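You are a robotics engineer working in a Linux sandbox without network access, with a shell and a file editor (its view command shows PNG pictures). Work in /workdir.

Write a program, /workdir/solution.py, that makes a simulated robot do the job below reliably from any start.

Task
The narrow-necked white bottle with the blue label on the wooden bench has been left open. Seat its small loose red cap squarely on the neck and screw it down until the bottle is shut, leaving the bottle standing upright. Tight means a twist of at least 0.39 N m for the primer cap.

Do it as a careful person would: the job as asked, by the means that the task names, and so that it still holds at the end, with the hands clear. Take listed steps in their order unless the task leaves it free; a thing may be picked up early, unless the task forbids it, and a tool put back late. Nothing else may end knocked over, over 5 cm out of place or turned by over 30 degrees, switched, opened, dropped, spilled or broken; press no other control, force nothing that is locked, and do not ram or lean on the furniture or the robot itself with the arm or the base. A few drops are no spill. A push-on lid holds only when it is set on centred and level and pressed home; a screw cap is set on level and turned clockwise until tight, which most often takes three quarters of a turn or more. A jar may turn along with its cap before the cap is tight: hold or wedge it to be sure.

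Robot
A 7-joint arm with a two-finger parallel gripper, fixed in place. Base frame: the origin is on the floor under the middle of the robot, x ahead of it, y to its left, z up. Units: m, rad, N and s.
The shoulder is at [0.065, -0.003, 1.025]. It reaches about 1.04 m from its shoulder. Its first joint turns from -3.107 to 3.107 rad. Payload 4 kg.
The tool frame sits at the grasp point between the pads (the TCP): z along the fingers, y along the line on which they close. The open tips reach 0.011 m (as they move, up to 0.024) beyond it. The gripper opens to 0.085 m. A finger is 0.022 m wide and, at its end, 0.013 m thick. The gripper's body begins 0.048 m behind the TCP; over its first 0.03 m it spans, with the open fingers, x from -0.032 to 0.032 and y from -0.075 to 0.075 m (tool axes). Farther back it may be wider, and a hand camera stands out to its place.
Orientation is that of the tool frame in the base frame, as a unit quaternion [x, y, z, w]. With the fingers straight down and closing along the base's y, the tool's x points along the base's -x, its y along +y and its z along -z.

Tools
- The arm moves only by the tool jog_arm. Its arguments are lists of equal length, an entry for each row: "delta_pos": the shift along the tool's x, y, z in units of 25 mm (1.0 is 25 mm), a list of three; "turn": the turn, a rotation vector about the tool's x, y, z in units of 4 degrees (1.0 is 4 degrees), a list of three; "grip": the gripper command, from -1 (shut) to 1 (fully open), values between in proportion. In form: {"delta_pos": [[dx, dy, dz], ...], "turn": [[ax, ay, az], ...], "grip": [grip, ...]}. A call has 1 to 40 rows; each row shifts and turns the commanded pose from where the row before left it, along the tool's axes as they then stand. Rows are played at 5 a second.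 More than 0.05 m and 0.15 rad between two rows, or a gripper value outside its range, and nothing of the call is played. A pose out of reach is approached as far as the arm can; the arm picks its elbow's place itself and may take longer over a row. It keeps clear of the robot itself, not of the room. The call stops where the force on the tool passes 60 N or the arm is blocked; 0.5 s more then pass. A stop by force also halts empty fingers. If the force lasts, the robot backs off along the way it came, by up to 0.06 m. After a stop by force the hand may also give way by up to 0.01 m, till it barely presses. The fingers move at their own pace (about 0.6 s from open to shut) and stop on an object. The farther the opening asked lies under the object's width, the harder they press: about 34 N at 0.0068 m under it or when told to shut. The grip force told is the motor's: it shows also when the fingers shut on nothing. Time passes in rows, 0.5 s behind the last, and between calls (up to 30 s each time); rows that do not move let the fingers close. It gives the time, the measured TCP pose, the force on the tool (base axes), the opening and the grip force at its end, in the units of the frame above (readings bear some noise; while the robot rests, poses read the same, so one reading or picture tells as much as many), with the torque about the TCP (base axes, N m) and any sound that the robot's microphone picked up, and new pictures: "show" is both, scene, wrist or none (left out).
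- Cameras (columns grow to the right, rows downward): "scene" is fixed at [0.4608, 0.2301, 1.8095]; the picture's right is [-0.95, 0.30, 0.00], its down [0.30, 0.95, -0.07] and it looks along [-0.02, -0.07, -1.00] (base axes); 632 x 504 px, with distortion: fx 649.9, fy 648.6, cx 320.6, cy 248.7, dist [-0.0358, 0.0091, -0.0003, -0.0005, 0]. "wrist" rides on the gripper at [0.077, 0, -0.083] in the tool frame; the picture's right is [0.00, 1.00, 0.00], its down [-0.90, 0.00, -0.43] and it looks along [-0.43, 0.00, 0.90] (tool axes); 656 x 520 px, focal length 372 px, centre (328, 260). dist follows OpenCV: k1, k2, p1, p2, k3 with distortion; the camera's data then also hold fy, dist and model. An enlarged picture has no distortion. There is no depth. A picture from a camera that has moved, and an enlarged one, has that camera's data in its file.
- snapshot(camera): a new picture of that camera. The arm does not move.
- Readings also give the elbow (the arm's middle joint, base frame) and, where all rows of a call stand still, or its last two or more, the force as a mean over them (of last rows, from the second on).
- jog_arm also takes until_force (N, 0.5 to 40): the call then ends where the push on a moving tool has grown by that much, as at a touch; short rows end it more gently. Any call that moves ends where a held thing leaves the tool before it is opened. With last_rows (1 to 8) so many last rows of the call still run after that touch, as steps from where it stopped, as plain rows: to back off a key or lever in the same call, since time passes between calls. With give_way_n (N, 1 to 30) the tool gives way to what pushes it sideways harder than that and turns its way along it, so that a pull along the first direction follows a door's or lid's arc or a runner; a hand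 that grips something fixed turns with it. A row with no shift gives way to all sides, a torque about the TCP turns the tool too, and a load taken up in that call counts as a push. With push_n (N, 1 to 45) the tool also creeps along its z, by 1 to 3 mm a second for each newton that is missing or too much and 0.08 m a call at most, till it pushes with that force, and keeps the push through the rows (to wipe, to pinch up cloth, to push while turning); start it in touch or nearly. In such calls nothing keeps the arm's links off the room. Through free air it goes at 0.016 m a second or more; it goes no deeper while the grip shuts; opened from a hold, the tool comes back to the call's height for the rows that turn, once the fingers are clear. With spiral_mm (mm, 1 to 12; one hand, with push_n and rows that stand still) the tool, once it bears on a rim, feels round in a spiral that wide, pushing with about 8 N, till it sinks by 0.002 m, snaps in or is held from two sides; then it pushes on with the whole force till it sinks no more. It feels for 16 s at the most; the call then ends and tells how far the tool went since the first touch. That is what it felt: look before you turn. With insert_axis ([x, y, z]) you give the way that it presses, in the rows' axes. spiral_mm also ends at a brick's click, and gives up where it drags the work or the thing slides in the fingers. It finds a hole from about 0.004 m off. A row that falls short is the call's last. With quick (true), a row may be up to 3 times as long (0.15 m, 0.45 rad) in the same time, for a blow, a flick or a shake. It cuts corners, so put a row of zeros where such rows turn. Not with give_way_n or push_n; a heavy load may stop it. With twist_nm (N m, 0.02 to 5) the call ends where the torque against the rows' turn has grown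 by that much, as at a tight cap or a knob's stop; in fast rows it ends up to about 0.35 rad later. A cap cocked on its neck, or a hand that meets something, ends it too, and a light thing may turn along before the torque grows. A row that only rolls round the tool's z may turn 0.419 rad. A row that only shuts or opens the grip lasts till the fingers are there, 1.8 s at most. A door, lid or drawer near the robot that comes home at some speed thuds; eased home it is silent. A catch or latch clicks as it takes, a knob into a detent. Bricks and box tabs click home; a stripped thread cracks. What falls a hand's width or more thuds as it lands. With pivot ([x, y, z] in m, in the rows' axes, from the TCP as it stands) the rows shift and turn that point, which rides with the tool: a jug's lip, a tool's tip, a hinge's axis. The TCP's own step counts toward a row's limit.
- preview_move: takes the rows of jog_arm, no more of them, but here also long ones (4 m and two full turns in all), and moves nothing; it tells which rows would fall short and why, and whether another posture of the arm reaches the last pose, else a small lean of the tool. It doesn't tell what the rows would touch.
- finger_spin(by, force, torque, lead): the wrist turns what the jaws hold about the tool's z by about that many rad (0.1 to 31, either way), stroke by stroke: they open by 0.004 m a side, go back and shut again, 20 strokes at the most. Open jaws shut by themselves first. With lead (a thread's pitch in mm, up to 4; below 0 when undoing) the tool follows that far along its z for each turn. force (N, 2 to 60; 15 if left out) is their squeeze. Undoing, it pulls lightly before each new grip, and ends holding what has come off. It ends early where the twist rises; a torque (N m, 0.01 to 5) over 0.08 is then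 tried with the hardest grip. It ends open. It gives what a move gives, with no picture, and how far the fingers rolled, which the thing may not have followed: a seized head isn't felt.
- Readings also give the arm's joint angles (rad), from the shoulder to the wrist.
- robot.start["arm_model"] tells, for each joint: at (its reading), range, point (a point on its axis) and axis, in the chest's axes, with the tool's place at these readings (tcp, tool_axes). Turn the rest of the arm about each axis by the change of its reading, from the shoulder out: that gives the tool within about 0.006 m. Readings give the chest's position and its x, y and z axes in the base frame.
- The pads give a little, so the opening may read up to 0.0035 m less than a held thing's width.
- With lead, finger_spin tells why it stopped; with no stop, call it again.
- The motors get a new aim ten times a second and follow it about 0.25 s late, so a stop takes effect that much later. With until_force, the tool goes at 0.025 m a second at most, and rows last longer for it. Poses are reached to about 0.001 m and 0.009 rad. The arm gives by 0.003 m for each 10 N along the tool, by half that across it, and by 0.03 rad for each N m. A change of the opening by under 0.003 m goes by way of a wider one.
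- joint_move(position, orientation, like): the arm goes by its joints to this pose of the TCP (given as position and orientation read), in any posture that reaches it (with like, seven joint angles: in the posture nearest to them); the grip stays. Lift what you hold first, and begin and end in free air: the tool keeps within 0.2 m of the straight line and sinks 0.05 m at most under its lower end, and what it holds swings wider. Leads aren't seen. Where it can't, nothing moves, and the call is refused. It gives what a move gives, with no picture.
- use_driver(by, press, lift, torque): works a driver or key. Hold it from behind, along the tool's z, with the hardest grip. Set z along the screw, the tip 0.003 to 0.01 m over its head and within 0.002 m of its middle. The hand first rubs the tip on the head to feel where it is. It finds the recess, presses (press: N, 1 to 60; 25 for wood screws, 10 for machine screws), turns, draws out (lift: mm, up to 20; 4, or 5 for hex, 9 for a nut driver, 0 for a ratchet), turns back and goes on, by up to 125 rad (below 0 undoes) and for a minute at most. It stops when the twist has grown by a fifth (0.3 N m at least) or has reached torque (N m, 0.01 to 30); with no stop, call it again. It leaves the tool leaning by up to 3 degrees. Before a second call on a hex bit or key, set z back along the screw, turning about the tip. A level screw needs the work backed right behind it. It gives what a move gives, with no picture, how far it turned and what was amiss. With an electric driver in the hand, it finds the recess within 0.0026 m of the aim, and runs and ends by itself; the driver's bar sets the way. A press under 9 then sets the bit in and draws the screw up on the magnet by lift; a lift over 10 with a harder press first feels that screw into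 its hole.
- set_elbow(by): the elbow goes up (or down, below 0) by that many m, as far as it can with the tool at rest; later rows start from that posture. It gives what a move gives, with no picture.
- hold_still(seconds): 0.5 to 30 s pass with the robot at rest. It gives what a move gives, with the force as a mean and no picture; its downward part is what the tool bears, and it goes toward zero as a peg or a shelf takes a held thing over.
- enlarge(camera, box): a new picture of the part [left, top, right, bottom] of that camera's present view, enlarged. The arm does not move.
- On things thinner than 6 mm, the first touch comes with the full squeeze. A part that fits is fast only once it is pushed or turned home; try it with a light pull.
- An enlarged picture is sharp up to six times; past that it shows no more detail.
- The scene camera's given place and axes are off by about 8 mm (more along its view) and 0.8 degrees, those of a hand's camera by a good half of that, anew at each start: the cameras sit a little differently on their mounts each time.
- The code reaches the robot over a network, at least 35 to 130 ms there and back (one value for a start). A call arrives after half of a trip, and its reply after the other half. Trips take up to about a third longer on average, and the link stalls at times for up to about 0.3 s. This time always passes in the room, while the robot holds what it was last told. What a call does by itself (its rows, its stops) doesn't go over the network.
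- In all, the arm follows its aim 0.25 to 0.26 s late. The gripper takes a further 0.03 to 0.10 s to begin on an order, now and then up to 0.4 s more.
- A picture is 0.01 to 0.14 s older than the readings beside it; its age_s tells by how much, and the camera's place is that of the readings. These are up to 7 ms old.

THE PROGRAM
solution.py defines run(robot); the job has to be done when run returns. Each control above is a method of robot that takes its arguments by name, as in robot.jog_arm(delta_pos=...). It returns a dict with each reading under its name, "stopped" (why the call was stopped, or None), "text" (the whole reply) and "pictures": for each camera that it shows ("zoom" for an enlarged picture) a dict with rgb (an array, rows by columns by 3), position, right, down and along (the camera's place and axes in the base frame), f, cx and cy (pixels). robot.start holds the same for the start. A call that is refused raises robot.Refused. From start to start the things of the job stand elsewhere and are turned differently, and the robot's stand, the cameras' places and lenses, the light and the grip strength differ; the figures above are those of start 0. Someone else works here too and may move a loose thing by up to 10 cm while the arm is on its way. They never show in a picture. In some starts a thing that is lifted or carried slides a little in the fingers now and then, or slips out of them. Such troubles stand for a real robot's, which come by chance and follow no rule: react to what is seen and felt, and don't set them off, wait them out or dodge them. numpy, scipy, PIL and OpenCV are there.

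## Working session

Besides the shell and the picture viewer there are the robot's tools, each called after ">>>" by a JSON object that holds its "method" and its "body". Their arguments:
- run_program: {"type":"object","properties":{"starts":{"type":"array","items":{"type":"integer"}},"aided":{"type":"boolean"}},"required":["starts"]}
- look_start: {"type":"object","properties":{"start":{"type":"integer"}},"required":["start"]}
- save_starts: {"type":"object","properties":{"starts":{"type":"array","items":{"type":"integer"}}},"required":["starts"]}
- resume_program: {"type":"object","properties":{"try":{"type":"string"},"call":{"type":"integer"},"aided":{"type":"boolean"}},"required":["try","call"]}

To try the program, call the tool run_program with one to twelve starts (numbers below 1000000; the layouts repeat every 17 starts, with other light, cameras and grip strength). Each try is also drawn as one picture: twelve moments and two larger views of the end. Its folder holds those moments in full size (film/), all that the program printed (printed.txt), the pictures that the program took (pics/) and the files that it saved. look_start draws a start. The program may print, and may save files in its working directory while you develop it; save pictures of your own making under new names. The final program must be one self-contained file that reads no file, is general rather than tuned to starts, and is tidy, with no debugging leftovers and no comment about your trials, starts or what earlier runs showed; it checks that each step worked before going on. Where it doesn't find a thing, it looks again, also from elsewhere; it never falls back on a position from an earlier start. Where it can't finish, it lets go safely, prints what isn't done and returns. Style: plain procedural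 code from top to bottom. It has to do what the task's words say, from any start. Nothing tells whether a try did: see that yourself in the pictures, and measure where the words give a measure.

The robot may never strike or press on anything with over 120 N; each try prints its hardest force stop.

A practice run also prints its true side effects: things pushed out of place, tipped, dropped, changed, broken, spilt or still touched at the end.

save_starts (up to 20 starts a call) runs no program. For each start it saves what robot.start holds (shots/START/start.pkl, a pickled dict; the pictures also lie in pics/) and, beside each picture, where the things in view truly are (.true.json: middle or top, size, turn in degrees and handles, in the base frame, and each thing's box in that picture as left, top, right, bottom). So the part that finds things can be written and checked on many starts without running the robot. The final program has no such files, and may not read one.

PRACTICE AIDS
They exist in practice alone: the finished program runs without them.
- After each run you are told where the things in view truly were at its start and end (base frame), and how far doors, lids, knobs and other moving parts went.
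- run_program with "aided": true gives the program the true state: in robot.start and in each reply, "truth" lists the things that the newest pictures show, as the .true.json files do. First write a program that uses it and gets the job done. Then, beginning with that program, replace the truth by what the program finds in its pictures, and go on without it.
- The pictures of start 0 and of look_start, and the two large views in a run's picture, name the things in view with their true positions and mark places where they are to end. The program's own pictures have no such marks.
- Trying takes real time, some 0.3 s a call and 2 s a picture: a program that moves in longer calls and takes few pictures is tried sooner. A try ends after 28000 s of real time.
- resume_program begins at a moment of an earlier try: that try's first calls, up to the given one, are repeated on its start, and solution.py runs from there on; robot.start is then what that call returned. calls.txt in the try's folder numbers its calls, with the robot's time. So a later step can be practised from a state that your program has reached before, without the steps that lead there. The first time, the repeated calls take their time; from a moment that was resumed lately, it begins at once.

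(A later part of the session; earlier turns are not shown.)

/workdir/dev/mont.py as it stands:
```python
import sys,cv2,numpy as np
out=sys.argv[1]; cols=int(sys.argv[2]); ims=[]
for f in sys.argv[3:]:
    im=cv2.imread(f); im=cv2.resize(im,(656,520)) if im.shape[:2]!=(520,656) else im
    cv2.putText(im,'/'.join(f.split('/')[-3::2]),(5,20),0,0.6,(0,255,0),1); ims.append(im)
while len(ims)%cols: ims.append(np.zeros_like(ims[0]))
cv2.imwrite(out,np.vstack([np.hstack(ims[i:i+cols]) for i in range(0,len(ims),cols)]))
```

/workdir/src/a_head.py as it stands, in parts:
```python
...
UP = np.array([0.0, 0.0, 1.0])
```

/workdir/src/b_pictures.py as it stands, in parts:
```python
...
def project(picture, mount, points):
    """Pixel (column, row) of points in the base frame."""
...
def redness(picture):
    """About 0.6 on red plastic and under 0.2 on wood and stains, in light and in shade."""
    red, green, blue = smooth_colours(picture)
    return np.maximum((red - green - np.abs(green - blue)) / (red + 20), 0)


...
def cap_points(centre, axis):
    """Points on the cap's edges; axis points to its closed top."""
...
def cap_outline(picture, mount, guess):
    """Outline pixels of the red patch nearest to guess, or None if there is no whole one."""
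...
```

```bash
cd /workdir && grep -v mean_torque runs/010_start4/printed.txt | cut -c1-200 | tail -n +105 | awk '/lower_onto_neck>/{c++; if (c%6) next} {print}' | head -150
```

```text
DEV lowered 4.4 [ 0.66 -0.3   3.84]
131 seat_cap>lower_onto_neck>move  t=170.3 p=[0.5136, 0.1768, 1.0387] yaw=137.0 lean=[-0.  -0.4] F=[-0.04, -0.17, -0.25] T=[0.0, 0.0, 0.0] w=0.0308 g=33.8 j7=-0.904
DEV lowered 1.4 [ 0.53 -0.59  2.11]
145 seat_cap>lower_onto_neck>move  t=187.4 p=[0.5144, 0.1778, 1.0401] yaw=136.5 lean=[-0.1 -0.5] F=[0.04, 0.25, 0.59] T=[0.0, 0.01, 0.03] w=0.0308 g=33.6 j7=-0.916
DEV lowered 1.6 [ 0.19 -0.09  3.75]
159 seat_cap>lower_onto_neck>move  t=204.4 p=[0.5141, 0.1768, 1.0396] yaw=136.9 lean=[-0.3 -0. ] F=[-0.2, 0.17, 0.11] T=[-0.05, -0.01, -0.05] w=0.0308 g=33.7 j7=-0.902
165 seat_cap>lower_onto_neck>move  t=212.9 p=[0.5134, 0.1761, 1.0346] yaw=136.4 lean=[0.3 0.2] F=[0.77, -0.38, 3.03] T=[0.02, 0.03, 0.01] w=0.0308 g=33.8 j7=-0.908
DEV lowered 4.2 [ 0.77 -0.38  3.03]
179 lower_onto_neck>settle>move  t=229.0 p=[0.5136, 0.1771, 1.0423] yaw=136.9 lean=[ 0.1 -0.4] F=[0.08, -0.03, -0.08] T=[0.02, -0.02, 0.0] w=0.0308 g=34.2 j7=-0.911
185 seat_cap>lower_onto_neck>move  t=237.2 p=[0.5126, 0.1779, 1.0351] yaw=136.9 lean=[-0.1  0. ] F=[0.25, -0.1, 0.12] T=[0.02, 0.0, -0.01] w=0.0308 g=34.4 j7=-0.906
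DEV lowered 4.2 [ 0.   -0.28  3.07]
196 travel>rise>move  t=249.8 p=[0.5143, 0.1778, 1.0888] yaw=136.9 lean=[0.3 0.1] F=[1.1, -0.1, -1.9] T=[-0.04, 0.02, 0.0] w=0.0308 g=34.2 j7=-0.927
197 seat_cap>travel>move  t=251.4 p=[0.5013, 0.1869, 1.0869] yaw=136.5 lean=[-0.1 -0.1] F=[0.0, 0.03, -0.15] T=[0.01, -0.01, -0.02] w=0.0308 g=34.2 j7=-0.965
198 see_mouth>see_mouth>close_up enlarge TRUE [('bottle', [0.517, 0.174, 0.934], -101.0, 0), ('cap', [0.502, 0.187, 1.072], -43.0, 17)]
DEV mouth [0.5168 0.1736 1.0172]
199 seat_cap>see_held_cap>close_up enlarge TRUE [('bottle', [0.517, 0.174, 0.934], -101.0, 0), ('cap', [0.501, 0.187, 1.072], -43.0, 17)]
DEV held [ 2.07 -0.4  13.23] 22.1 [0.503  0.1857 1.0737] [-0.77, 0.5, 0.54, 0.37, 0.31, 0.44, 0.3, 0.08, -0.03, 0.01, 0.06, 0.27, 0.29, -0.36, -0.65, -0.74, -0.65, -0.44, -0.1, 0.28, 0.26, 0.35, 0.6, 
203 lower_onto_neck>settle>move  t=257.1 p=[0.5129, 0.1772, 1.0408] yaw=136.6 lean=[0.3 0. ] F=[0.29, 0.09, -0.06] T=[0.04, -0.02, -0.01] w=0.0308 g=33.9 j7=-0.92
209 seat_cap>lower_onto_neck>move  t=264.9 p=[0.5135, 0.1768, 1.0371] yaw=136.3 lean=[-0.1  0. ] F=[0.48, -0.06, 0.45] T=[0.02, -0.02, 0.0] w=0.0308 g=33.4 j7=-0.923
DEV lowered 3.3 [ 0.28 -0.33  3.28]
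223 lower_onto_neck>settle>move  t=281.6 p=[0.5124, 0.1774, 1.0408] yaw=136.2 lean=[ 0.2 -0.2] F=[-0.15, -0.27, -0.09] T=[-0.04, -0.02, 0.04] w=0.0308 g=34.3 j7=-0.92
229 seat_cap>lower_onto_neck>move  t=289.2 p=[0.5134, 0.1775, 1.0383] yaw=136.2 lean=[-0.2 -0.2] F=[0.13, -0.31, 0.16] T=[-0.04, 0.02, 0.01] w=0.0308 g=33.7 j7=-0.915
DEV lowered 3.1 [-0.07 -0.45  3.42]
243 lower_onto_neck>settle>move  t=306.3 p=[0.5129, 0.1768, 1.0412] yaw=136.2 lean=[0.2 0.5] F=[0.31, -0.18, -0.01] T=[0.0, 0.0, -0.05] w=0.0308 g=33.4 j7=-0.911
249 seat_cap>lower_onto_neck>move  t=314.1 p=[0.5127, 0.1776, 1.0374] yaw=136.6 lean=[0.1 0.1] F=[0.13, -0.07, 3.23] T=[-0.07, -0.01, 0.02] w=0.0308 g=34.3 j7=-0.911
DEV lowered 0.4 [ 0.13 -0.07  3.23]
263 seat_cap>lower_onto_neck>move  t=330.7 p=[0.5127, 0.1766, 1.0382] yaw=136.5 lean=[0.  0.1] F=[0.43, -0.23, -0.11] T=[-0.02, -0.05, 0.01] w=0.0308 g=33.5 j7=-0.909
DEV lowered 0.4 [0.28 0.26 2.93]
277 seat_cap>lower_onto_neck>move  t=347.3 p=[0.5132, 0.1774, 1.04] yaw=136.0 lean=[0. 0.] F=[0.05, -0.06, -0.07] T=[-0.03, 0.0, -0.04] w=0.0308 g=33.8 j7=-0.922
DEV lowered 3.4 [ 0.38 -0.15  2.22]
291 travel>rise>move  t=364.3 p=[0.5114, 0.1755, 1.0861] yaw=136.5 lean=[0. 0.] F=[0.1, 0.3, -0.5] T=[-0.03, 0.03, -0.02] w=0.0308 g=33.7 j7=-0.932
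292 seat_cap>travel>move  t=365.7 p=[0.504, 0.188, 1.0871] yaw=135.5 lean=[-0.1  0. ] F=[0.0, 0.21, -0.09] T=[-0.01, -0.01, 0.01] w=0.0308 g=33.6 j7=-0.977
293 see_mouth>see_mouth>close_up enlarge TRUE [('bottle', [0.516, 0.174, 0.934], -101.0, 0), ('cap', [0.504, 0.188, 1.073], -44.0, 17)]
DEV mouth [0.5162 0.174  1.0172]
294 seat_cap>see_held_cap>close_up enlarge TRUE [('bottle', [0.516, 0.174, 0.934], -101.0, 0), ('cap', [0.504, 0.188, 1.073], -44.0, 17)]
DEV held [ 0.96  0.24 14.69] 20.4 [0.5045 0.1872 1.0724] [-0.8, 0.34, 0.49, 0.27, 0.23, 0.32, 0.15, 0.01, -0.12, -0.11, -0.18, -0.12, -0.01, 0.2, 0.02, -0.03, 0.07, 0.1, -0.29, -0.36, -0.37, -0.19, 0.
295 seat_cap>lower_onto_neck>move  t=367.8 p=[0.5131, 0.177, 1.046] yaw=136.1 lean=[-0.2  0.2] F=[-0.09, 0.04, -0.17] T=[-0.01, 0.04, 0.0] w=0.0308 g=33.9 j7=-0.927
301 lower_onto_neck>settle>move  t=375.1 p=[0.5133, 0.1767, 1.0434] yaw=135.6 lean=[-0.2  0.2] F=[-0.05, -0.36, 0.13] T=[0.0, 0.0, -0.01] w=0.0308 g=34.0 j7=-0.934
307 seat_cap>lower_onto_neck>move  t=383.5 p=[0.5135, 0.1772, 1.0345] yaw=135.8 lean=[-0.2 -0.3] F=[0.18, 0.02, -0.05] T=[0.0, 0.02, -0.03] w=0.0308 g=34.5 j7=-0.934
DEV lowered 5.0 [ 0.31 -0.25  4.48]
321 seat_cap>lower_onto_neck>move  t=400.2 p=[0.5133, 0.1776, 1.0414] yaw=135.8 lean=[-0.2 -0.2] F=[-0.18, 0.11, -0.29] T=[-0.01, 0.03, 0.01] w=0.0308 g=33.1 j7=-0.929
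327 seat_cap>lower_onto_neck>move  t=408.6 p=[0.5136, 0.1773, 1.0346] yaw=135.8 lean=[-0.2 -0.2] F=[0.23, -0.49, 0.35] T=[0.0, 0.02, -0.02] w=0.0308 g=33.6 j7=-0.927
DEV lowered 4.9 [-0.02 -0.42  3.09]
341 lower_onto_neck>settle>move  t=425.0 p=[0.5139, 0.1774, 1.0421] yaw=135.8 lean=[-0.  -0.1] F=[-0.27, 0.06, -0.15] T=[0.02, -0.01, 0.03] w=0.0308 g=33.6 j7=-0.929
347 seat_cap>lower_onto_neck>move  t=432.9 p=[0.512, 0.1764, 1.0369] yaw=135.8 lean=[-0.  -0.1] F=[0.69, -0.2, -0.01] T=[-0.02, -0.05, -0.01] w=0.0308 g=33.5 j7=-0.927
DEV lowered 5.1 [ 0.09 -0.38  4.28]
352 put_cap_on>seat_cap>set_opening  t=440.3 p=[0.5132, 0.1777, 1.0343] yaw=135.8 lean=[-0.2 -0.2] F=[0.09, -0.14, 0.17] T=[0.0, -0.02, -0.02] w=0.0552 g=0.0 j7=-0.929
353 travel>rise>move  t=441.3 p=[0.5137, 0.1774, 1.0762] yaw=135.8 lean=[-0.  -0.1] F=[0.4, -0.3, -1.3] T=[-0.01, 0.0, -0.01] w=0.0552 g=0.0 j7=-0.944
354 see_capped_neck>travel>move  t=447.7 p=[0.5576, 0.1559, 1.075] yaw=-22.4 lean=[0.  0.2] F=[0.21, 0.04, 0.14] T=[-0.02, 0.02, 0.06] w=0.0552 g=0.0 j7=2.398
355 over_capped_neck>see_capped_neck>close_up enlarge TRUE [('bottle', [0.516, 0.174, 0.934], -102.0, 0), ('cap', [0.516, 0.174, 1.016], -46.0, 0)]
356 see_capped_neck>travel>move  t=449.4 p=[0.5158, 0.1743, 1.0761] yaw=-22.5 lean=[ 0.2 -0.2] F=[-0.29, 0.15, -0.17] T=[0.03, 0.0, 0.0] w=0.0552 g=0.0 j7=2.325
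357 over_capped_neck>see_capped_neck>close_up enlarge TRUE [('bottle', [0.516, 0.174, 0.934], -102.0, 0), ('cap', [0.516, 0.174, 1.016], -46.0, 0)]
DEV capped [0.5168 0.1737 1.0145] over mouth [ 0.61 -0.27 -2.65] 0.04
358 run_down>grip_cap>move {'until_force': 5} t=453.0 p=[0.5166, 0.1736, 1.0333] yaw=-22.6 lean=[-0.1  0.1] F=[-0.01, 0.2, -0.21] T=[0.01, 0.02, -0.01] w=0.0552 g=0.1 j7=2.325
359 grip_cap>settle>move  t=454.2 p=[0.5163, 0.1737, 1.0313] yaw=-22.6 lean=[ 0.1 -0.2] F=[0.01, 0.37, 0.06] T=[-0.03, -0.02, 0.0] w=0.0552 g=0.0 j7=2.318
360 grip_cap>settle>move  t=455.4 p=[0.5176, 0.1741, 1.0324] yaw=-22.6 lean=[-0.1  0.1] F=[-0.24, 0.32, 0.33] T=[0.02, 0.02, -0.04] w=0.0552 g=0.0 j7=2.325
361 grip_cap>settle>move  t=456.6 p=[0.5164, 0.1735, 1.031] yaw=-22.6 lean=[-0.1  0.1] F=[-0.36, -0.19, 0.32] T=[0.02, 0.01, 0.03] w=0.0552 g=0.1 j7=2.323
362 grip_cap>settle>move  t=457.8 p=[0.5163, 0.1741, 1.0323] yaw=-22.1 lean=[ 0.1 -0.2] F=[0.03, -0.1, 0.32] T=[0.03, 0.01, -0.01] w=0.0552 g=0.0 j7=2.325
363 grip_cap>settle>move  t=459.0 p=[0.5177, 0.1735, 1.0313] yaw=-22.6 lean=[-0.1  0.2] F=[0.16, 0.04, 0.17] T=[0.01, 0.0, 0.02] w=0.0552 g=0.1 j7=2.325
364 grip_cap>settle>move  t=460.1 p=[0.5162, 0.174, 1.0313] yaw=-22.6 lean=[ 0.1 -0.2] F=[-0.02, -0.07, 0.17] T=[0.02, -0.03, -0.01] w=0.0552 g=0.1 j7=2.316
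365 run_down>grip_cap>set_opening  t=461.5 p=[0.5159, 0.174, 1.0313] yaw=-22.6 lean=[ 0.1 -0.2] F=[0.0, 0.06, 0.2] T=[-0.03, 0.01, -0.06] w=0.0315 g=33.1 j7=2.316
366 run_down {'push_n': 18} t=463.3 p=[0.5159, 0.1742, 1.0312] yaw=-22.6 lean=[ 0.3 -0.2] F=[-1.88, -0.94, 14.77] T=[-0.12, 0.3, -0.01] w=0.0315 g=33.8 j7=2.314
367 run_down>ease>nudge {'push_n': 18} t=464.7 p=[0.516, 0.1739, 1.0312] yaw=-22.6 lean=[ 0.2 -0. ] F=[-1.57, -0.44, 17.65] T=[-0.18, 0.11, 0.0] w=0.0315 g=33.5 j7=2.318
368 run_down>twist {'push_n': 18, 'twist_nm': 0.11} t=466.6 p=[0.5158, 0.1735, 1.0308] yaw=-62.4 lean=[ 0.1 -0.1] F=[-1.0, -0.5, 18.0] T=[-0.27, 0.3, 0.01] w=0.0315 g=33.5 j7=1.676
369 run_down>ease>nudge {'push_n': 18} t=468.0 p=[0.5157, 0.1734, 1.0308] yaw=-62.5 lean=[ 0.3 -0. ] F=[-1.22, 0.04, 17.84] T=[-0.25, 0.24, 0.01] w=0.0315 g=33.5 j7=1.672
370 run_down>twist {'push_n': 18, 'twist_nm': 0.11} t=469.8 p=[0.5154, 0.1735, 1.0303] yaw=-102.3 lean=[0. 0.] F=[-1.0, -0.4, 16.9] T=[-0.12, 0.25, 0.02] w=0.0315 g=33.7 j7=1.028
371 run_down>ease>nudge {'push_n': 18} t=471.2 p=[0.5154, 0.1736, 1.0303] yaw=-102.3 lean=[0. 0.] F=[-1.01, 0.0, 18.27] T=[-0.1, 0.28, 0.05] w=0.0315 g=33.7 j7=1.028
372 run_down>twist {'push_n': 18, 'twist_nm': 0.11} t=473.0 p=[0.5152, 0.1736, 1.0299] yaw=-142.2 lean=[0.1 0.1] F=[-0.9, 0.7, 17.6] T=[-0.08, 0.12, 0.06] w=0.0315 g=33.7 j7=0.386
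373 run_down>ease>nudge {'push_n': 18} t=474.4 p=[0.5152, 0.1736, 1.0299] yaw=-142.3 lean=[0.1 0.1] F=[-1.21, -0.16, 17.73] T=[-0.1, 0.11, 0.06] w=0.0315 g=33.7 j7=0.384
374 run_down>twist {'push_n': 18, 'twist_nm': 0.11} t=476.2 p=[0.5152, 0.1739, 1.0294] yaw=177.3 lean=[0.  0.2] F=[-2.1, 0.6, 18.0] T=[-0.07, 0.16, 0.01] w=0.0315 g=34.4 j7=-0.267
375 run_down>ease>nudge {'push_n': 18} t=477.6 p=[0.5152, 0.1742, 1.0295] yaw=177.3 lean=[ 0.1 -0. ] F=[-1.53, 0.28, 17.66] T=[0.05, 0.19, 0.0] w=0.0315 g=34.0 j7=-0.271
376 run_down>twist {'push_n': 18, 'twist_nm': 0.11} t=479.4 p=[0.5153, 0.1745, 1.0291] yaw=137.4 lean=[ 0.4 -0. ] F=[-1.3, 1.0, 18.6] T=[0.09, 0.22, -0.01] w=0.0315 g=33.1 j7=-0.913
377 run_down>ease>nudge {'push_n': 18} t=480.8 p=[0.5155, 0.1743, 1.029] yaw=137.5 lean=[0.  0.1] F=[-0.5, 0.73, 17.88] T=[0.03, 0.0, -0.01] w=0.0315 g=33.9 j7=-0.909
378 run_down>twist {'push_n': 18, 'twist_nm': 0.11} t=482.6 p=[0.5155, 0.1742, 1.0286] yaw=97.1 lean=[0.2 0.2] F=[-0.1, 0.2, 17.9] T=[-0.12, 0.03, -0.01] w=0.0315 g=33.3 j7=-1.55
379 run_down>ease>nudge {'push_n': 18} t=484.0 p=[0.5158, 0.1743, 1.0285] yaw=97.1 lean=[-0.   0.2] F=[0.29, 1.46, 17.92] T=[-0.05, -0.02, -0.04] w=0.0315 g=33.6 j7=-1.55
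380 run_down>twist {'push_n': 18, 'twist_nm': 0.11} t=485.1 p=[0.5158, 0.1743, 1.0285] yaw=89.9 lean=[ 0.2 -0. ] F=[-0.1, 0.5, 0.5] T=[-0.05, 0.05, 0.04] w=0.0315 g=33.6 j7=-1.667
    !! stopped in row 3: the torque grew by the amount asked; the commanded pose is now the measured one STOPPED= stopped in row 3: the torque grew by the amount asked; the commanded pose is now the m
381 run_down>set_opening  t=486.3 p=[0.5157, 0.1743, 1.0285] yaw=89.9 lean=[ 0.2 -0. ] F=[-0.01, 0.2, 0.2] T=[0.03, -0.02, -0.01] w=0.0552 g=0.2 j7=-1.667
382 run_down>rise>move  t=487.4 p=[0.5177, 0.1748, 1.0769] yaw=89.9 lean=[ 0.2 -0. ] F=[-0.1, -0.6, -1.1] T=[-0.01, -0.05, -0.03] w=0.0552 g=0.1 j7=-1.689
383 see_capped_neck>travel>move  t=489.0 p=[0.5072, 0.2182, 1.0763] yaw=100.3 lean=[-0.   0.2] F=[0.1, 0.07, 0.02] T=[0.01, 0.06, -0.03] w=0.0552 g=0.1 j7=-1.614
384 over_capped_neck>see_capped_neck>close_up enlarge TRUE [('bottle', [0.516, 0.174, 0.934], -103.0, 0), ('cap', [0.516, 0.174, 1.014], 66.0, 0)]
385 see_capped_neck>travel>move  t=490.7 p=[0.5166, 0.1744, 1.0783] yaw=100.9 lean=[0.1 0.1] F=[-0.12, -0.24, 0.06] T=[0.02, 0.01, -0.02] w=0.0552 g=0.1 j7=-1.517
386 over_capped_neck>see_capped_neck>close_up enlarge TRUE [('bottle', [0.516, 0.174, 0.934], -103.0, 0), ('cap', [0.516, 0.174, 1.014], 66.0, 0)]
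DEV capped [0.5163 0.174  1.0119] over mouth [-0.48  0.27 -5.27] 0.06
387 tighten>set_opening  t=492.2 p=[0.5166, 0.1744, 1.0782] yaw=100.9 lean=[0. 0.] F=[0.09, 0.06, -0.1] T=[0.0, -0.02, 0.01] w=0.0074 g=0.0 j7=-1.518
388 tighten>move  t=494.2 p=[0.5176, 0.1721, 1.0483] yaw=100.9 lean=[0. 0.] F=[-0.14, 0.0, 0.23] T=[-0.01, 0.01, -0.02] w=0.0074 g=0.1 j7=-1.503
389 tighten>settle>move  t=495.5 p=[0.5169, 0.1741, 1.047] yaw=100.3 lean=[0. 0.] F=[0.27, 0.19, -0.18] T=[0.01, 0.02, -0.01] w=0.0074 g=0.1 j7=-1.515
390 tighten>settle>move  t=496.7 p=[0.516, 0.1737, 1.047] yaw=100.9 lean=[-0.1  0.1] F=[-0.36, 0.17, -0.12] T=[-0.02, 0.01, -0.01] w=0.0074 g=0.1 j7=-1.506
391 tighten>settle>move  t=497.9 p=[0.5159, 0.1735, 1.0478] yaw=100.9 lean=[-0.   0.2] F=[-0.3, -0.28, 0.15] T=[0.0, 0.0, 0.0] w=0.0074 g=0.0 j7=-1.508
392 tighten>settle>move  t=499.1 p=[0.5166, 0.1745, 1.0471] yaw=100.3 lean=[ 0.1 -0.4] F=[-0.01, 0.13, -0.1] T=[-0.04, 0.02, 0.02] w=0.0074 g=0.1 j7=-1.522
393 tighten>settle>move  t=500.3 p=[0.5158, 0.1742, 1.0472] yaw=100.8 lean=[0.1 0.1] F=[-0.47, -0.01, 0.1] T=[-0.03, 0.01, 0.02] w=0.0074 g=0.0 j7=-1.508
394 tighten>settle>move  t=501.5 p=[0.5162, 0.1732, 1.0472] yaw=100.8 lean=[-0.   0.2] F=[-0.11, -0.13, 0.22] T=[0.0, 0.01, -0.05] w=0.0074 g=0.0 j7=-1.506
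395 tighten {'push_n': 15} t=503.7 p=[0.5165, 0.1728, 1.0457] yaw=100.9 lean=[0.5 0.4] F=[-1.21, -0.47, 12.93] T=[-0.03, 0.06, -0.03] w=0.0074 g=0.1 j7=-1.504
396 tighten>ease>nudge {'push_n': 30} t=505.5 p=[0.517, 0.1731, 1.0455] yaw=100.9 lean=[0.4 0.5] F=[-2.67, -1.04, 29.7] T=[-0.12, 0.12, 0.02] w=0.0074 g=0.4 j7=-1.504
397 tighten>ease>nudge {'push_n': 30} t=507.3 p=[0.5168, 0.173, 1.0454] yaw=100.9 lean=[0.2 0. ] F=[-1.77, -0.14, 30.13] T=[0.03, 0.07, -0.01] w=0.0074 g=0.0 j7=-1.506
398 tighten>ease>nudge {'push_n': 45} t=509.1 p=[0.5167, 0.1731, 1.0453] yaw=100.9 lean=[0.6 0.2] F=[-2.66, -0.49, 44.08] T=[-0.01, 0.15, 0.0] w=0.0074 g=0.6 j7=-1.506
399 tighten>ease>nudge {'push_n': 45} t=510.9 p=[0.517, 0.1731, 1.0453] yaw=100.7 lean=[0.2 0.1] F=[-2.26, -0.38, 45.26] T=[-0.02, 0.09, -0.01] w=0.0074 g=1.1 j7=-1.51
400 tighten>ease>nudge {'push_n': 45} t=512.7 p=[0.5166, 0.173, 1.0453] yaw=100.7 lean=[0.4 0.3] F=[-0.74, 0.36, 45.11] T=[0.01, 0.06, 0.0] w=0.0074 g=0.6 j7=-1.51
401 tighten>ease>nudge  t=514.1 p=[0.5169, 0.1732, 1.0451] yaw=100.7 lean=[ 0.  -0.2] F=[-0.33, 0.5, 47.99] T=[0.05, 0.07, -0.04] w=0.0074 g=0.2 j7=-1.51
402 tighten>ease>nudge  t=515.5 p=[0.5167, 0.1728, 1.0452] yaw=100.9 lean=[0.2 0. ] F=[-0.6, 1.56, 50.37] T=[0.09, 0.02, 0.0] w=0.0074 g=0.5 j7=-1.508
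403 tighten>ease>nudge  t=516.9 p=[0.517, 0.1731, 1.0451] yaw=100.7 lean=[0.2 0. ] F=[-1.64, 0.87, 53.16] T=[0.03, 0.09, 0.0] w=0.0081 g=0.7 j7=-1.51
404 tighten>ease>nudge  t=518.2 p=[0.5171, 0.1731, 1.0451] yaw=100.7 lean=[0.2 0. ] F=[-1.51, 0.68, 53.18] T=[0.03, 0.07, -0.04] w=0.0081 g=1.1 j7=-1.51
405 tighten>ease>nudge  t=519.6 p=[0.517, 0.1731, 1.0452] yaw=100.7 lean=[-0.   0.2] F=[-0.41, -0.05, 54.84] T=[0.0, 0.02, 0.01] w=0.0081 g=0.7 j7=-1.508
406 tighten>twist {'twist_nm': 0.44} t=522.4 p=[0.5174, 0.1739, 1.0457] yaw=90.4 lean=[ 0.2 -0.1] F=[-1.1, -0.6, 2.2] T=[0.01, 0.03, 0.01] w=0.0077 g=0.6 j7=-1.677
    !! stopped in row 6: the torque grew by the amount asked; the commanded pose is now the measured one STOPPED= stopped in row 6: the torque grew by the amount asked; the commanded pose is now the m
407 tighten>rise>move  t=523.2 p=[0.5182, 0.1726, 1.0773] yaw=90.2 lean=[ 0.2 -0.1] F=[-0.2, 0.3, -0.5] T=[0.0, -0.02, 0.01] w=0.0077 g=0.0 j7=-1.691
408 tighten>set_opening  t=524.6 p=[0.5184, 0.1724, 1.0773] yaw=90.2 lean=[ 0.2 -0.1] F=[-0.19, -0.08, -0.16] T=[0.01, 0.02, 0.0] w=0.055 g=0.1 j7=-1.691
409 see_capped_neck>travel>move  t=526.2 p=[0.5163, 0.2183, 1.0762] yaw=90.5 lean=[-0.2 -0.2] F=[0.03, 0.35, -0.07] T=[-0.03, -0.01, -0.03] w=0.055 g=0.1 j7=-1.773
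410 over_capped_neck>see_capped_neck>close_up enlarge TRUE [('bottle', [0.516, 0.174, 0.934], -105.0, 0), ('cap', [0.516, 0.174, 1.014], 56.0, 0)]
411 see_capped_neck>travel>move  t=527.9 p=[0.5151, 0.1749, 1.076] yaw=90.6 lean=[0.1 0.2] F=[0.1, -0.34, -0.29] T=[-0.01, 0.01, 0.0] w=0.055 g=0.1 j7=-1.689
412 over_capped_neck>see_capped_neck>close_up enlarge TRUE [('bottle', [0.516, 0.174, 0.934], -105.0, 0), ('cap', [0.516, 0.174, 1.014], 56.0, 0)]
DEV capped [0.5167 0.174  1.0119] over mouth [ 0.36  0.01 -5.26] 0.08
Done: the cap is on and tight.
413 withdraw>rise>move  t=529.6 p=[0.5151, 0.176, 1.2018] yaw=90.6 lean=[0.1 0.1] F=[-0.4, -0.1, -0.4] T=[0.02, -0.01, 0.0] w=0.055 g=0.1 j7=-1.74
```

View /workdir/runs/010_start4/film.png

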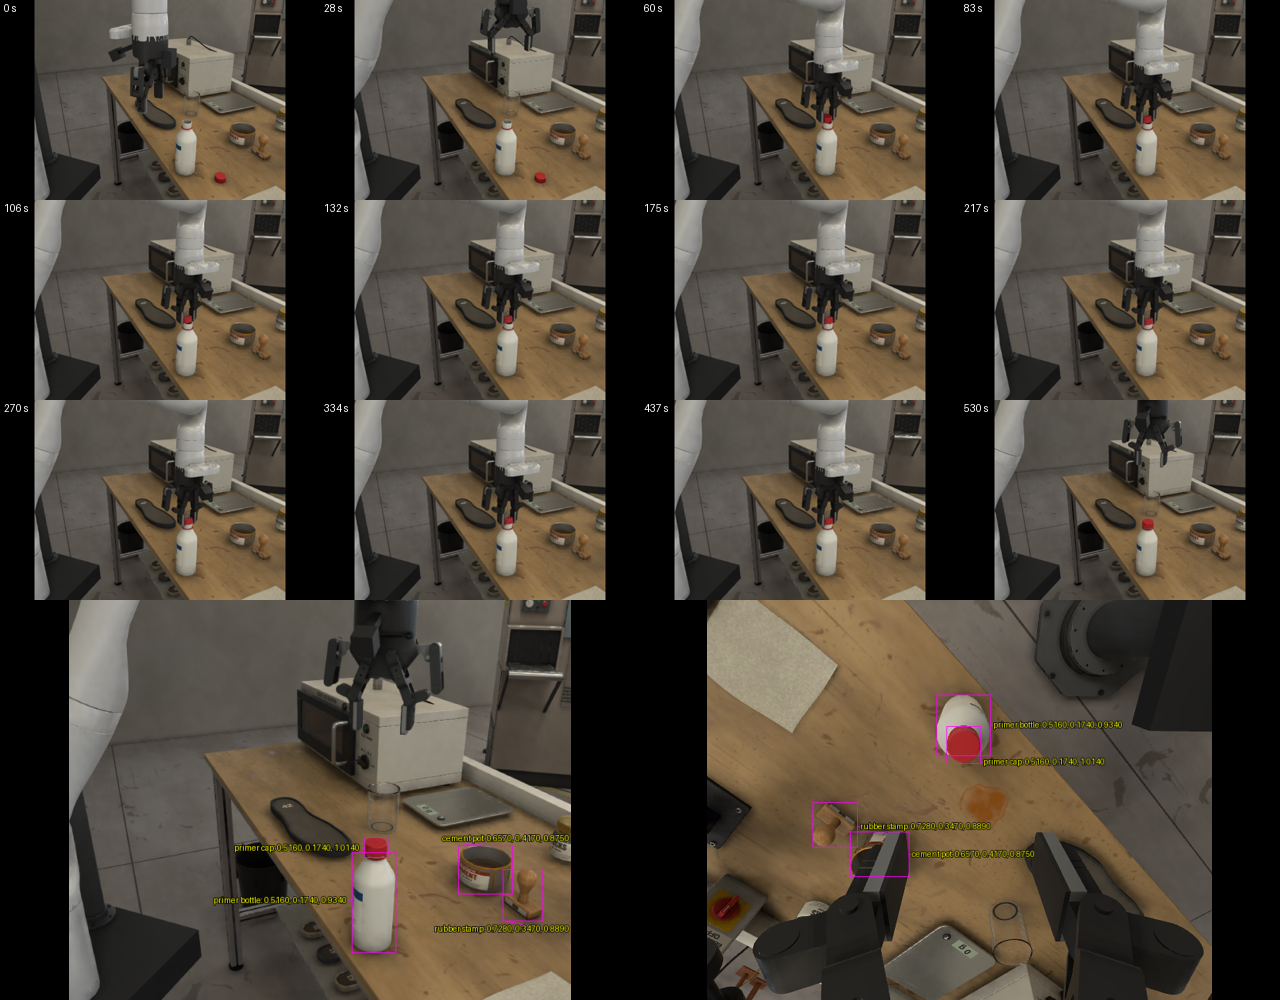

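```bash
cd /workdir && ls runs/010_start4/pics | grep png | tr '\n' ' '; P=runs/010_start4/pics; python3 dev/mont.py dev/a.png 3 $P/031_zoom.png $P/032_zoom.png $P/103_zoom.png $P/355_zoom.png $P/357_zoom.png $P/412_zoom.png
```

```text
000_scene.png 000_wrist.png 001_wrist.png 003_zoom.png 005_zoom.png 009_zoom.png 012_zoom.png 015_zoom.png 018_zoom.png 022_wrist.png 023_zoom.png 026_wrist.png 027_zoom.png 030_zoom.png 039_zoom.png 040_zoom.png 123_zoom.png 124_zoom.png 230_zoom.png 231_zoom.png 332_zoom.png 333_zoom.png 398_zoom.png 400_zoom.png 429_zoom.png 431_zoom.png 456_zoom.png 458_zoom.png [ WARN:0@0.022] global loadsave.cpp:275 findDecoder imread_('runs/010_start4/pics/031_zoom.png'): can't open/read file: check file path/integrity
Traceback (most recent call last):
  File "/workdir/dev/mont.py", line 4, in <module>
    im=cv2.imread(f); im=cv2.resize(im,(656,520)) if im.shape[:2]!=(520,656) else im
                                                     ^^^^^^^^
AttributeError: 'NoneType' object has no attribute 'shape'
```

View /workdir/dev/a.png

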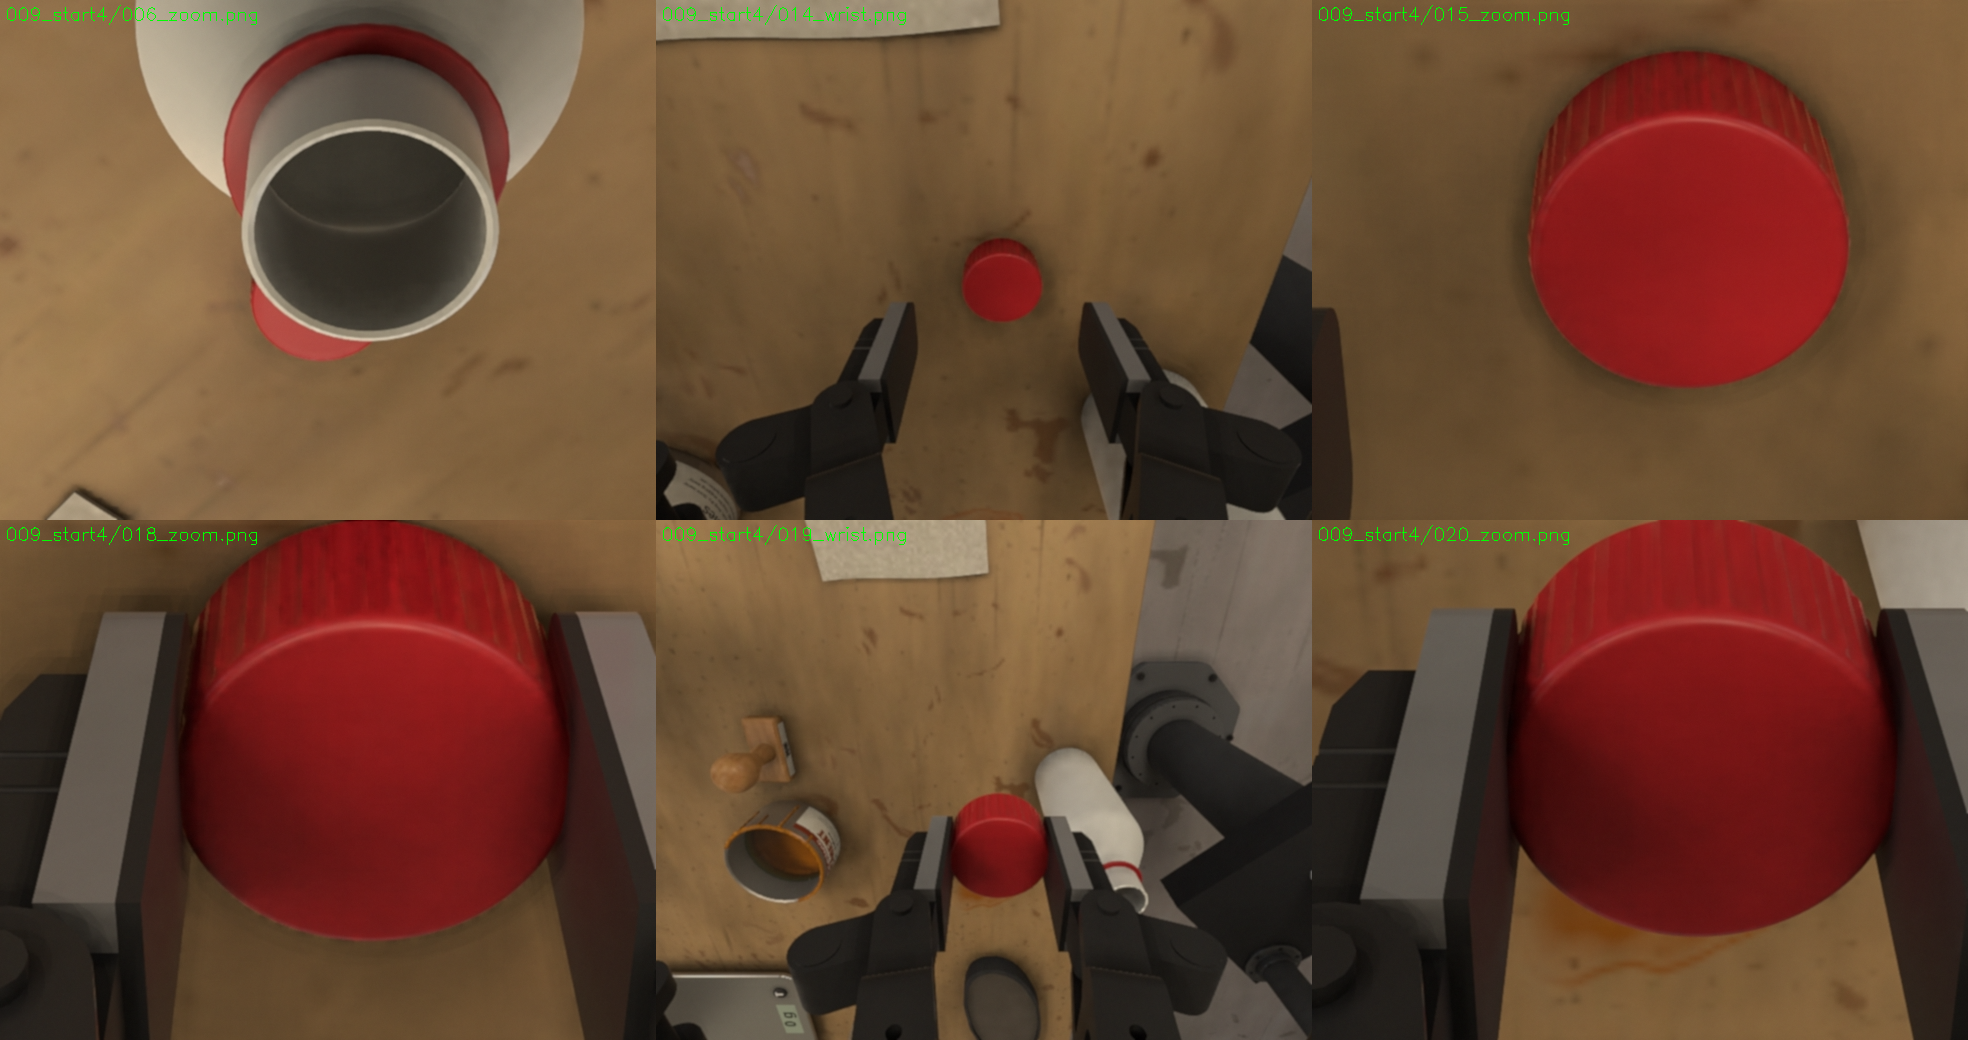

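```bash
cd /workdir && P=runs/010_start4/pics; python3 dev/mont.py dev/a.png 3 $P/039_zoom.png $P/040_zoom.png $P/124_zoom.png $P/398_zoom.png $P/400_zoom.png $P/458_zoom.png; cat $P/040_zoom.json; head -50 runs/010_start4/calls.txt
```

```text
{"position": [0.5599, 0.1358, 1.1696], "right": [-0.6802, -0.733, -0.0014], "down": [-0.6626, 0.614, 0.429], "along": [-0.3136, 0.2927, -0.9033], "f": 1135.5, "cx": 280.7, "cy": 43.4, "age_s": 0.048}1 0.1 s snapshot
2 2.5 s jog_arm
3 2.5 s enlarge
4 4.9 s jog_arm
5 5.0 s enlarge
6 6.0 s jog_arm
7 9.1 s jog_arm
8 9.2 s enlarge
9 13.0 s jog_arm
10 13.1 s enlarge
11 14.4 s jog_arm
12 17.4 s jog_arm
13 17.5 s enlarge
14 20.4 s jog_arm
15 20.7 s enlarge
16 21.7 s jog_arm
17 27.6 s jog_arm
18 27.7 s snapshot
19 27.9 s enlarge
20 33.8 s jog_arm
21 33.9 s snapshot
22 34.3 s enlarge
23 43.5 s jog_arm
24 43.6 s enlarge
25 46.5 s jog_arm
26 47.8 s jog_arm
27 49.0 s jog_arm
28 50.3 s jog_arm
29 52.1 s jog_arm
30 54.1 s jog_arm
31 54.2 s enlarge
32 54.4 s enlarge
33 56.2 s jog_arm
34 57.4 s jog_arm
35 58.6 s jog_arm
36 59.8 s jog_arm
37 61.0 s jog_arm
38 62.2 s jog_arm
39 63.4 s jog_arm
40 64.5 s hold_still
41 65.6 s hold_still
42 66.7 s hold_still
43 67.8 s hold_still
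44 69.2 s jog_arm
45 70.3 s hold_still
46 71.4 s hold_still
47 72.5 s hold_still
48 73.6 s hold_still
49 74.8 s jog_arm
50 76.0 s jog_arm
```

View /workdir/dev/a.png

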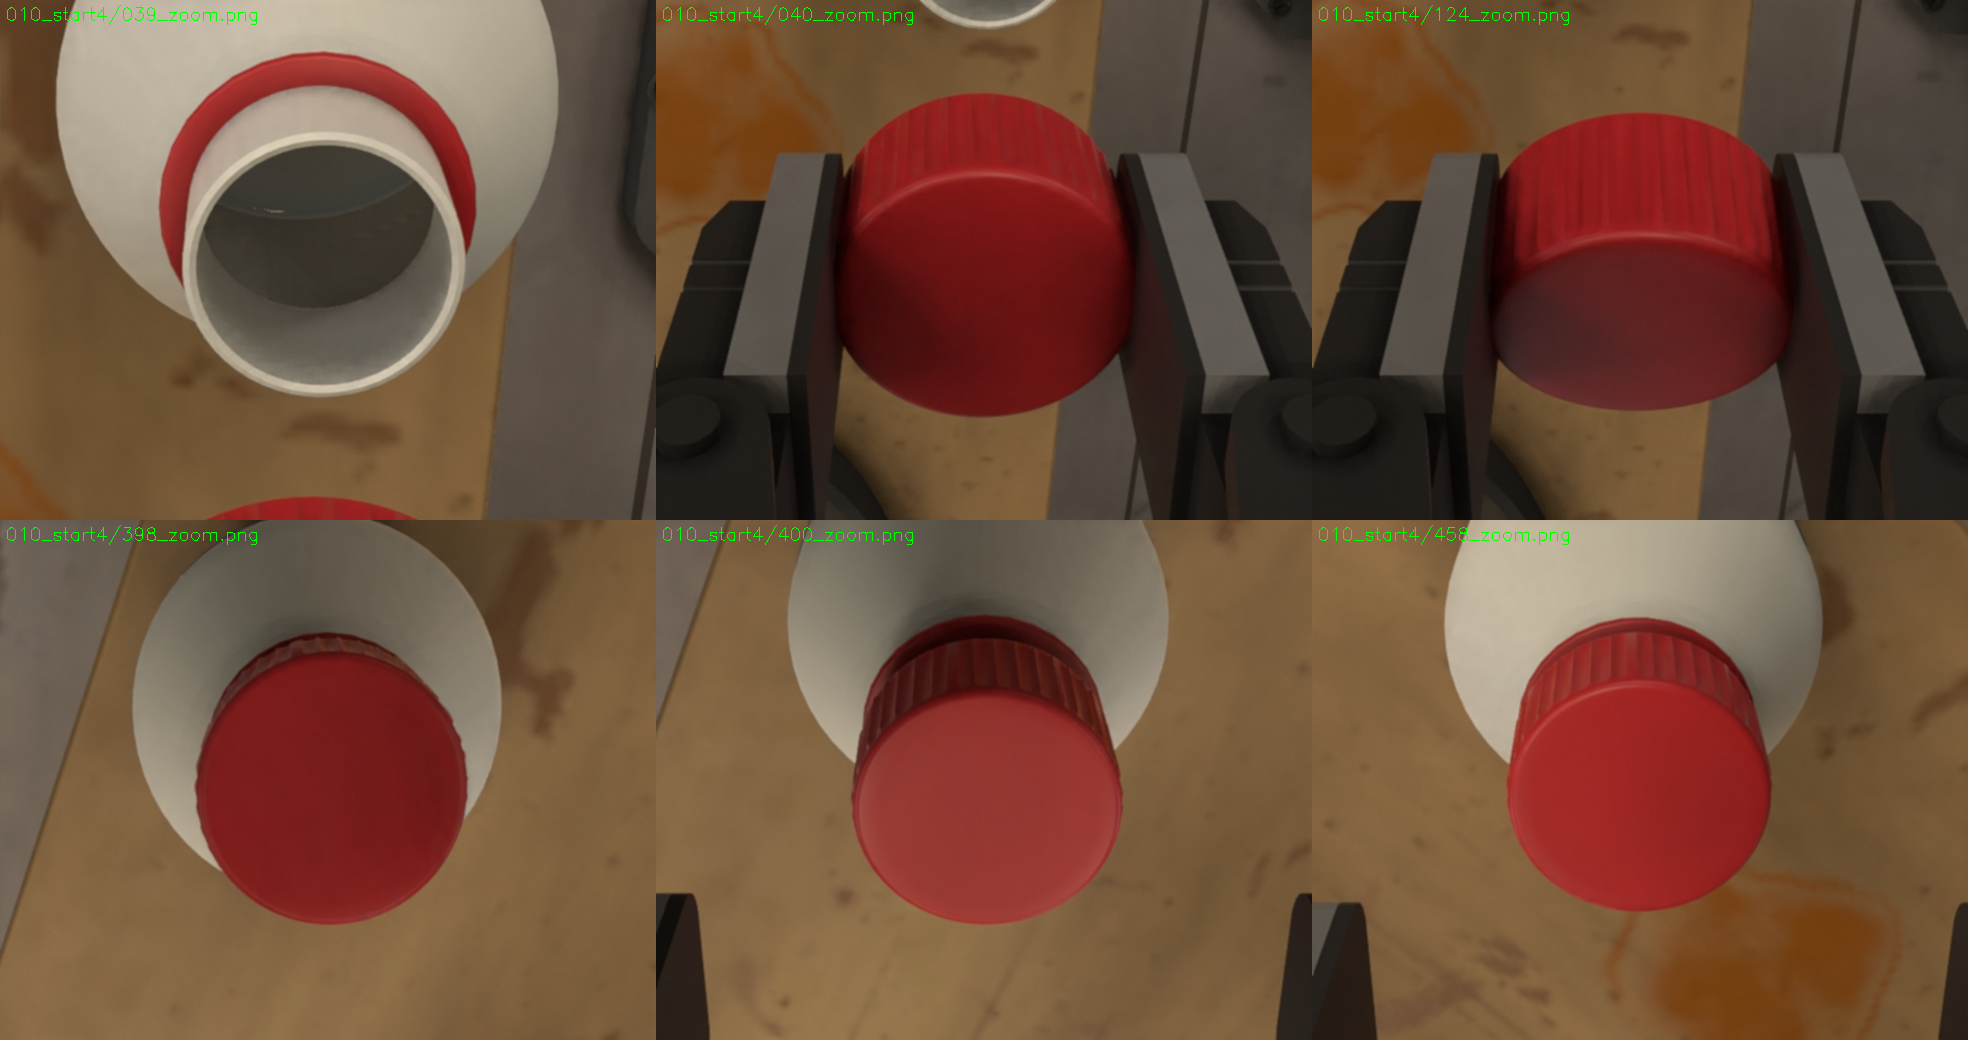

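```bash
cd /workdir && cat > dev/base.py <<'EOF'
import json, glob, pickle
exec("".join(open(f).read() for f in sorted(glob.glob('/workdir/src/[a-e]_*.py'))))
def load(f):
    p = json.load(open(f[:-4] + '.json')); p = {k: (np.array(v) if isinstance(v, list) else v) for k, v in p.items()}
    p['rgb'] = cv2.imread(f)[..., ::-1].copy(); return p
def grid(ims, cols, out):
    while len(ims) % cols: ims.append(np.zeros_like(ims[0]))
    cv2.imwrite(out, np.vstack([np.hstack(ims[i:i+cols]) for i in range(0, len(ims), cols)])[..., ::-1])
EOF
cat > dev/t2.py <<'EOF'
exec(open('dev/base.py').read())
M=np.r_[np.array([-4.2,3.7,1.7])/1000,np.radians([-0.1,0.24,-0.1])]
ims=[];ims2=[]
for n,g in (('040',[0.5036,0.1881,1.0705]),('124',[0.499,0.19,1.073]),('333',[0.504,0.188,1.073])):
    p=load(f'runs/010_start4/pics/{n}_zoom.png'); g=np.array(g)
    o=cap_outline(p,M,g).astype(int); im=p['rgb'].copy(); im[o[:,1],o[:,0]]=(0,255,0)
    q=project(p,M,cap_points(g,UP)).round().astype(int); im[q[:,1],q[:,0]]=(0,200,255)
    ims.append(im); ims2.append(cv2.applyColorMap(np.clip(redness(p)*300,0,255).astype(np.uint8),cv2.COLORMAP_JET)[...,::-1])
grid(ims+ims2,3,'dev/a.png')
EOF
python3 dev/t2.py
```

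```text
(no output)
```

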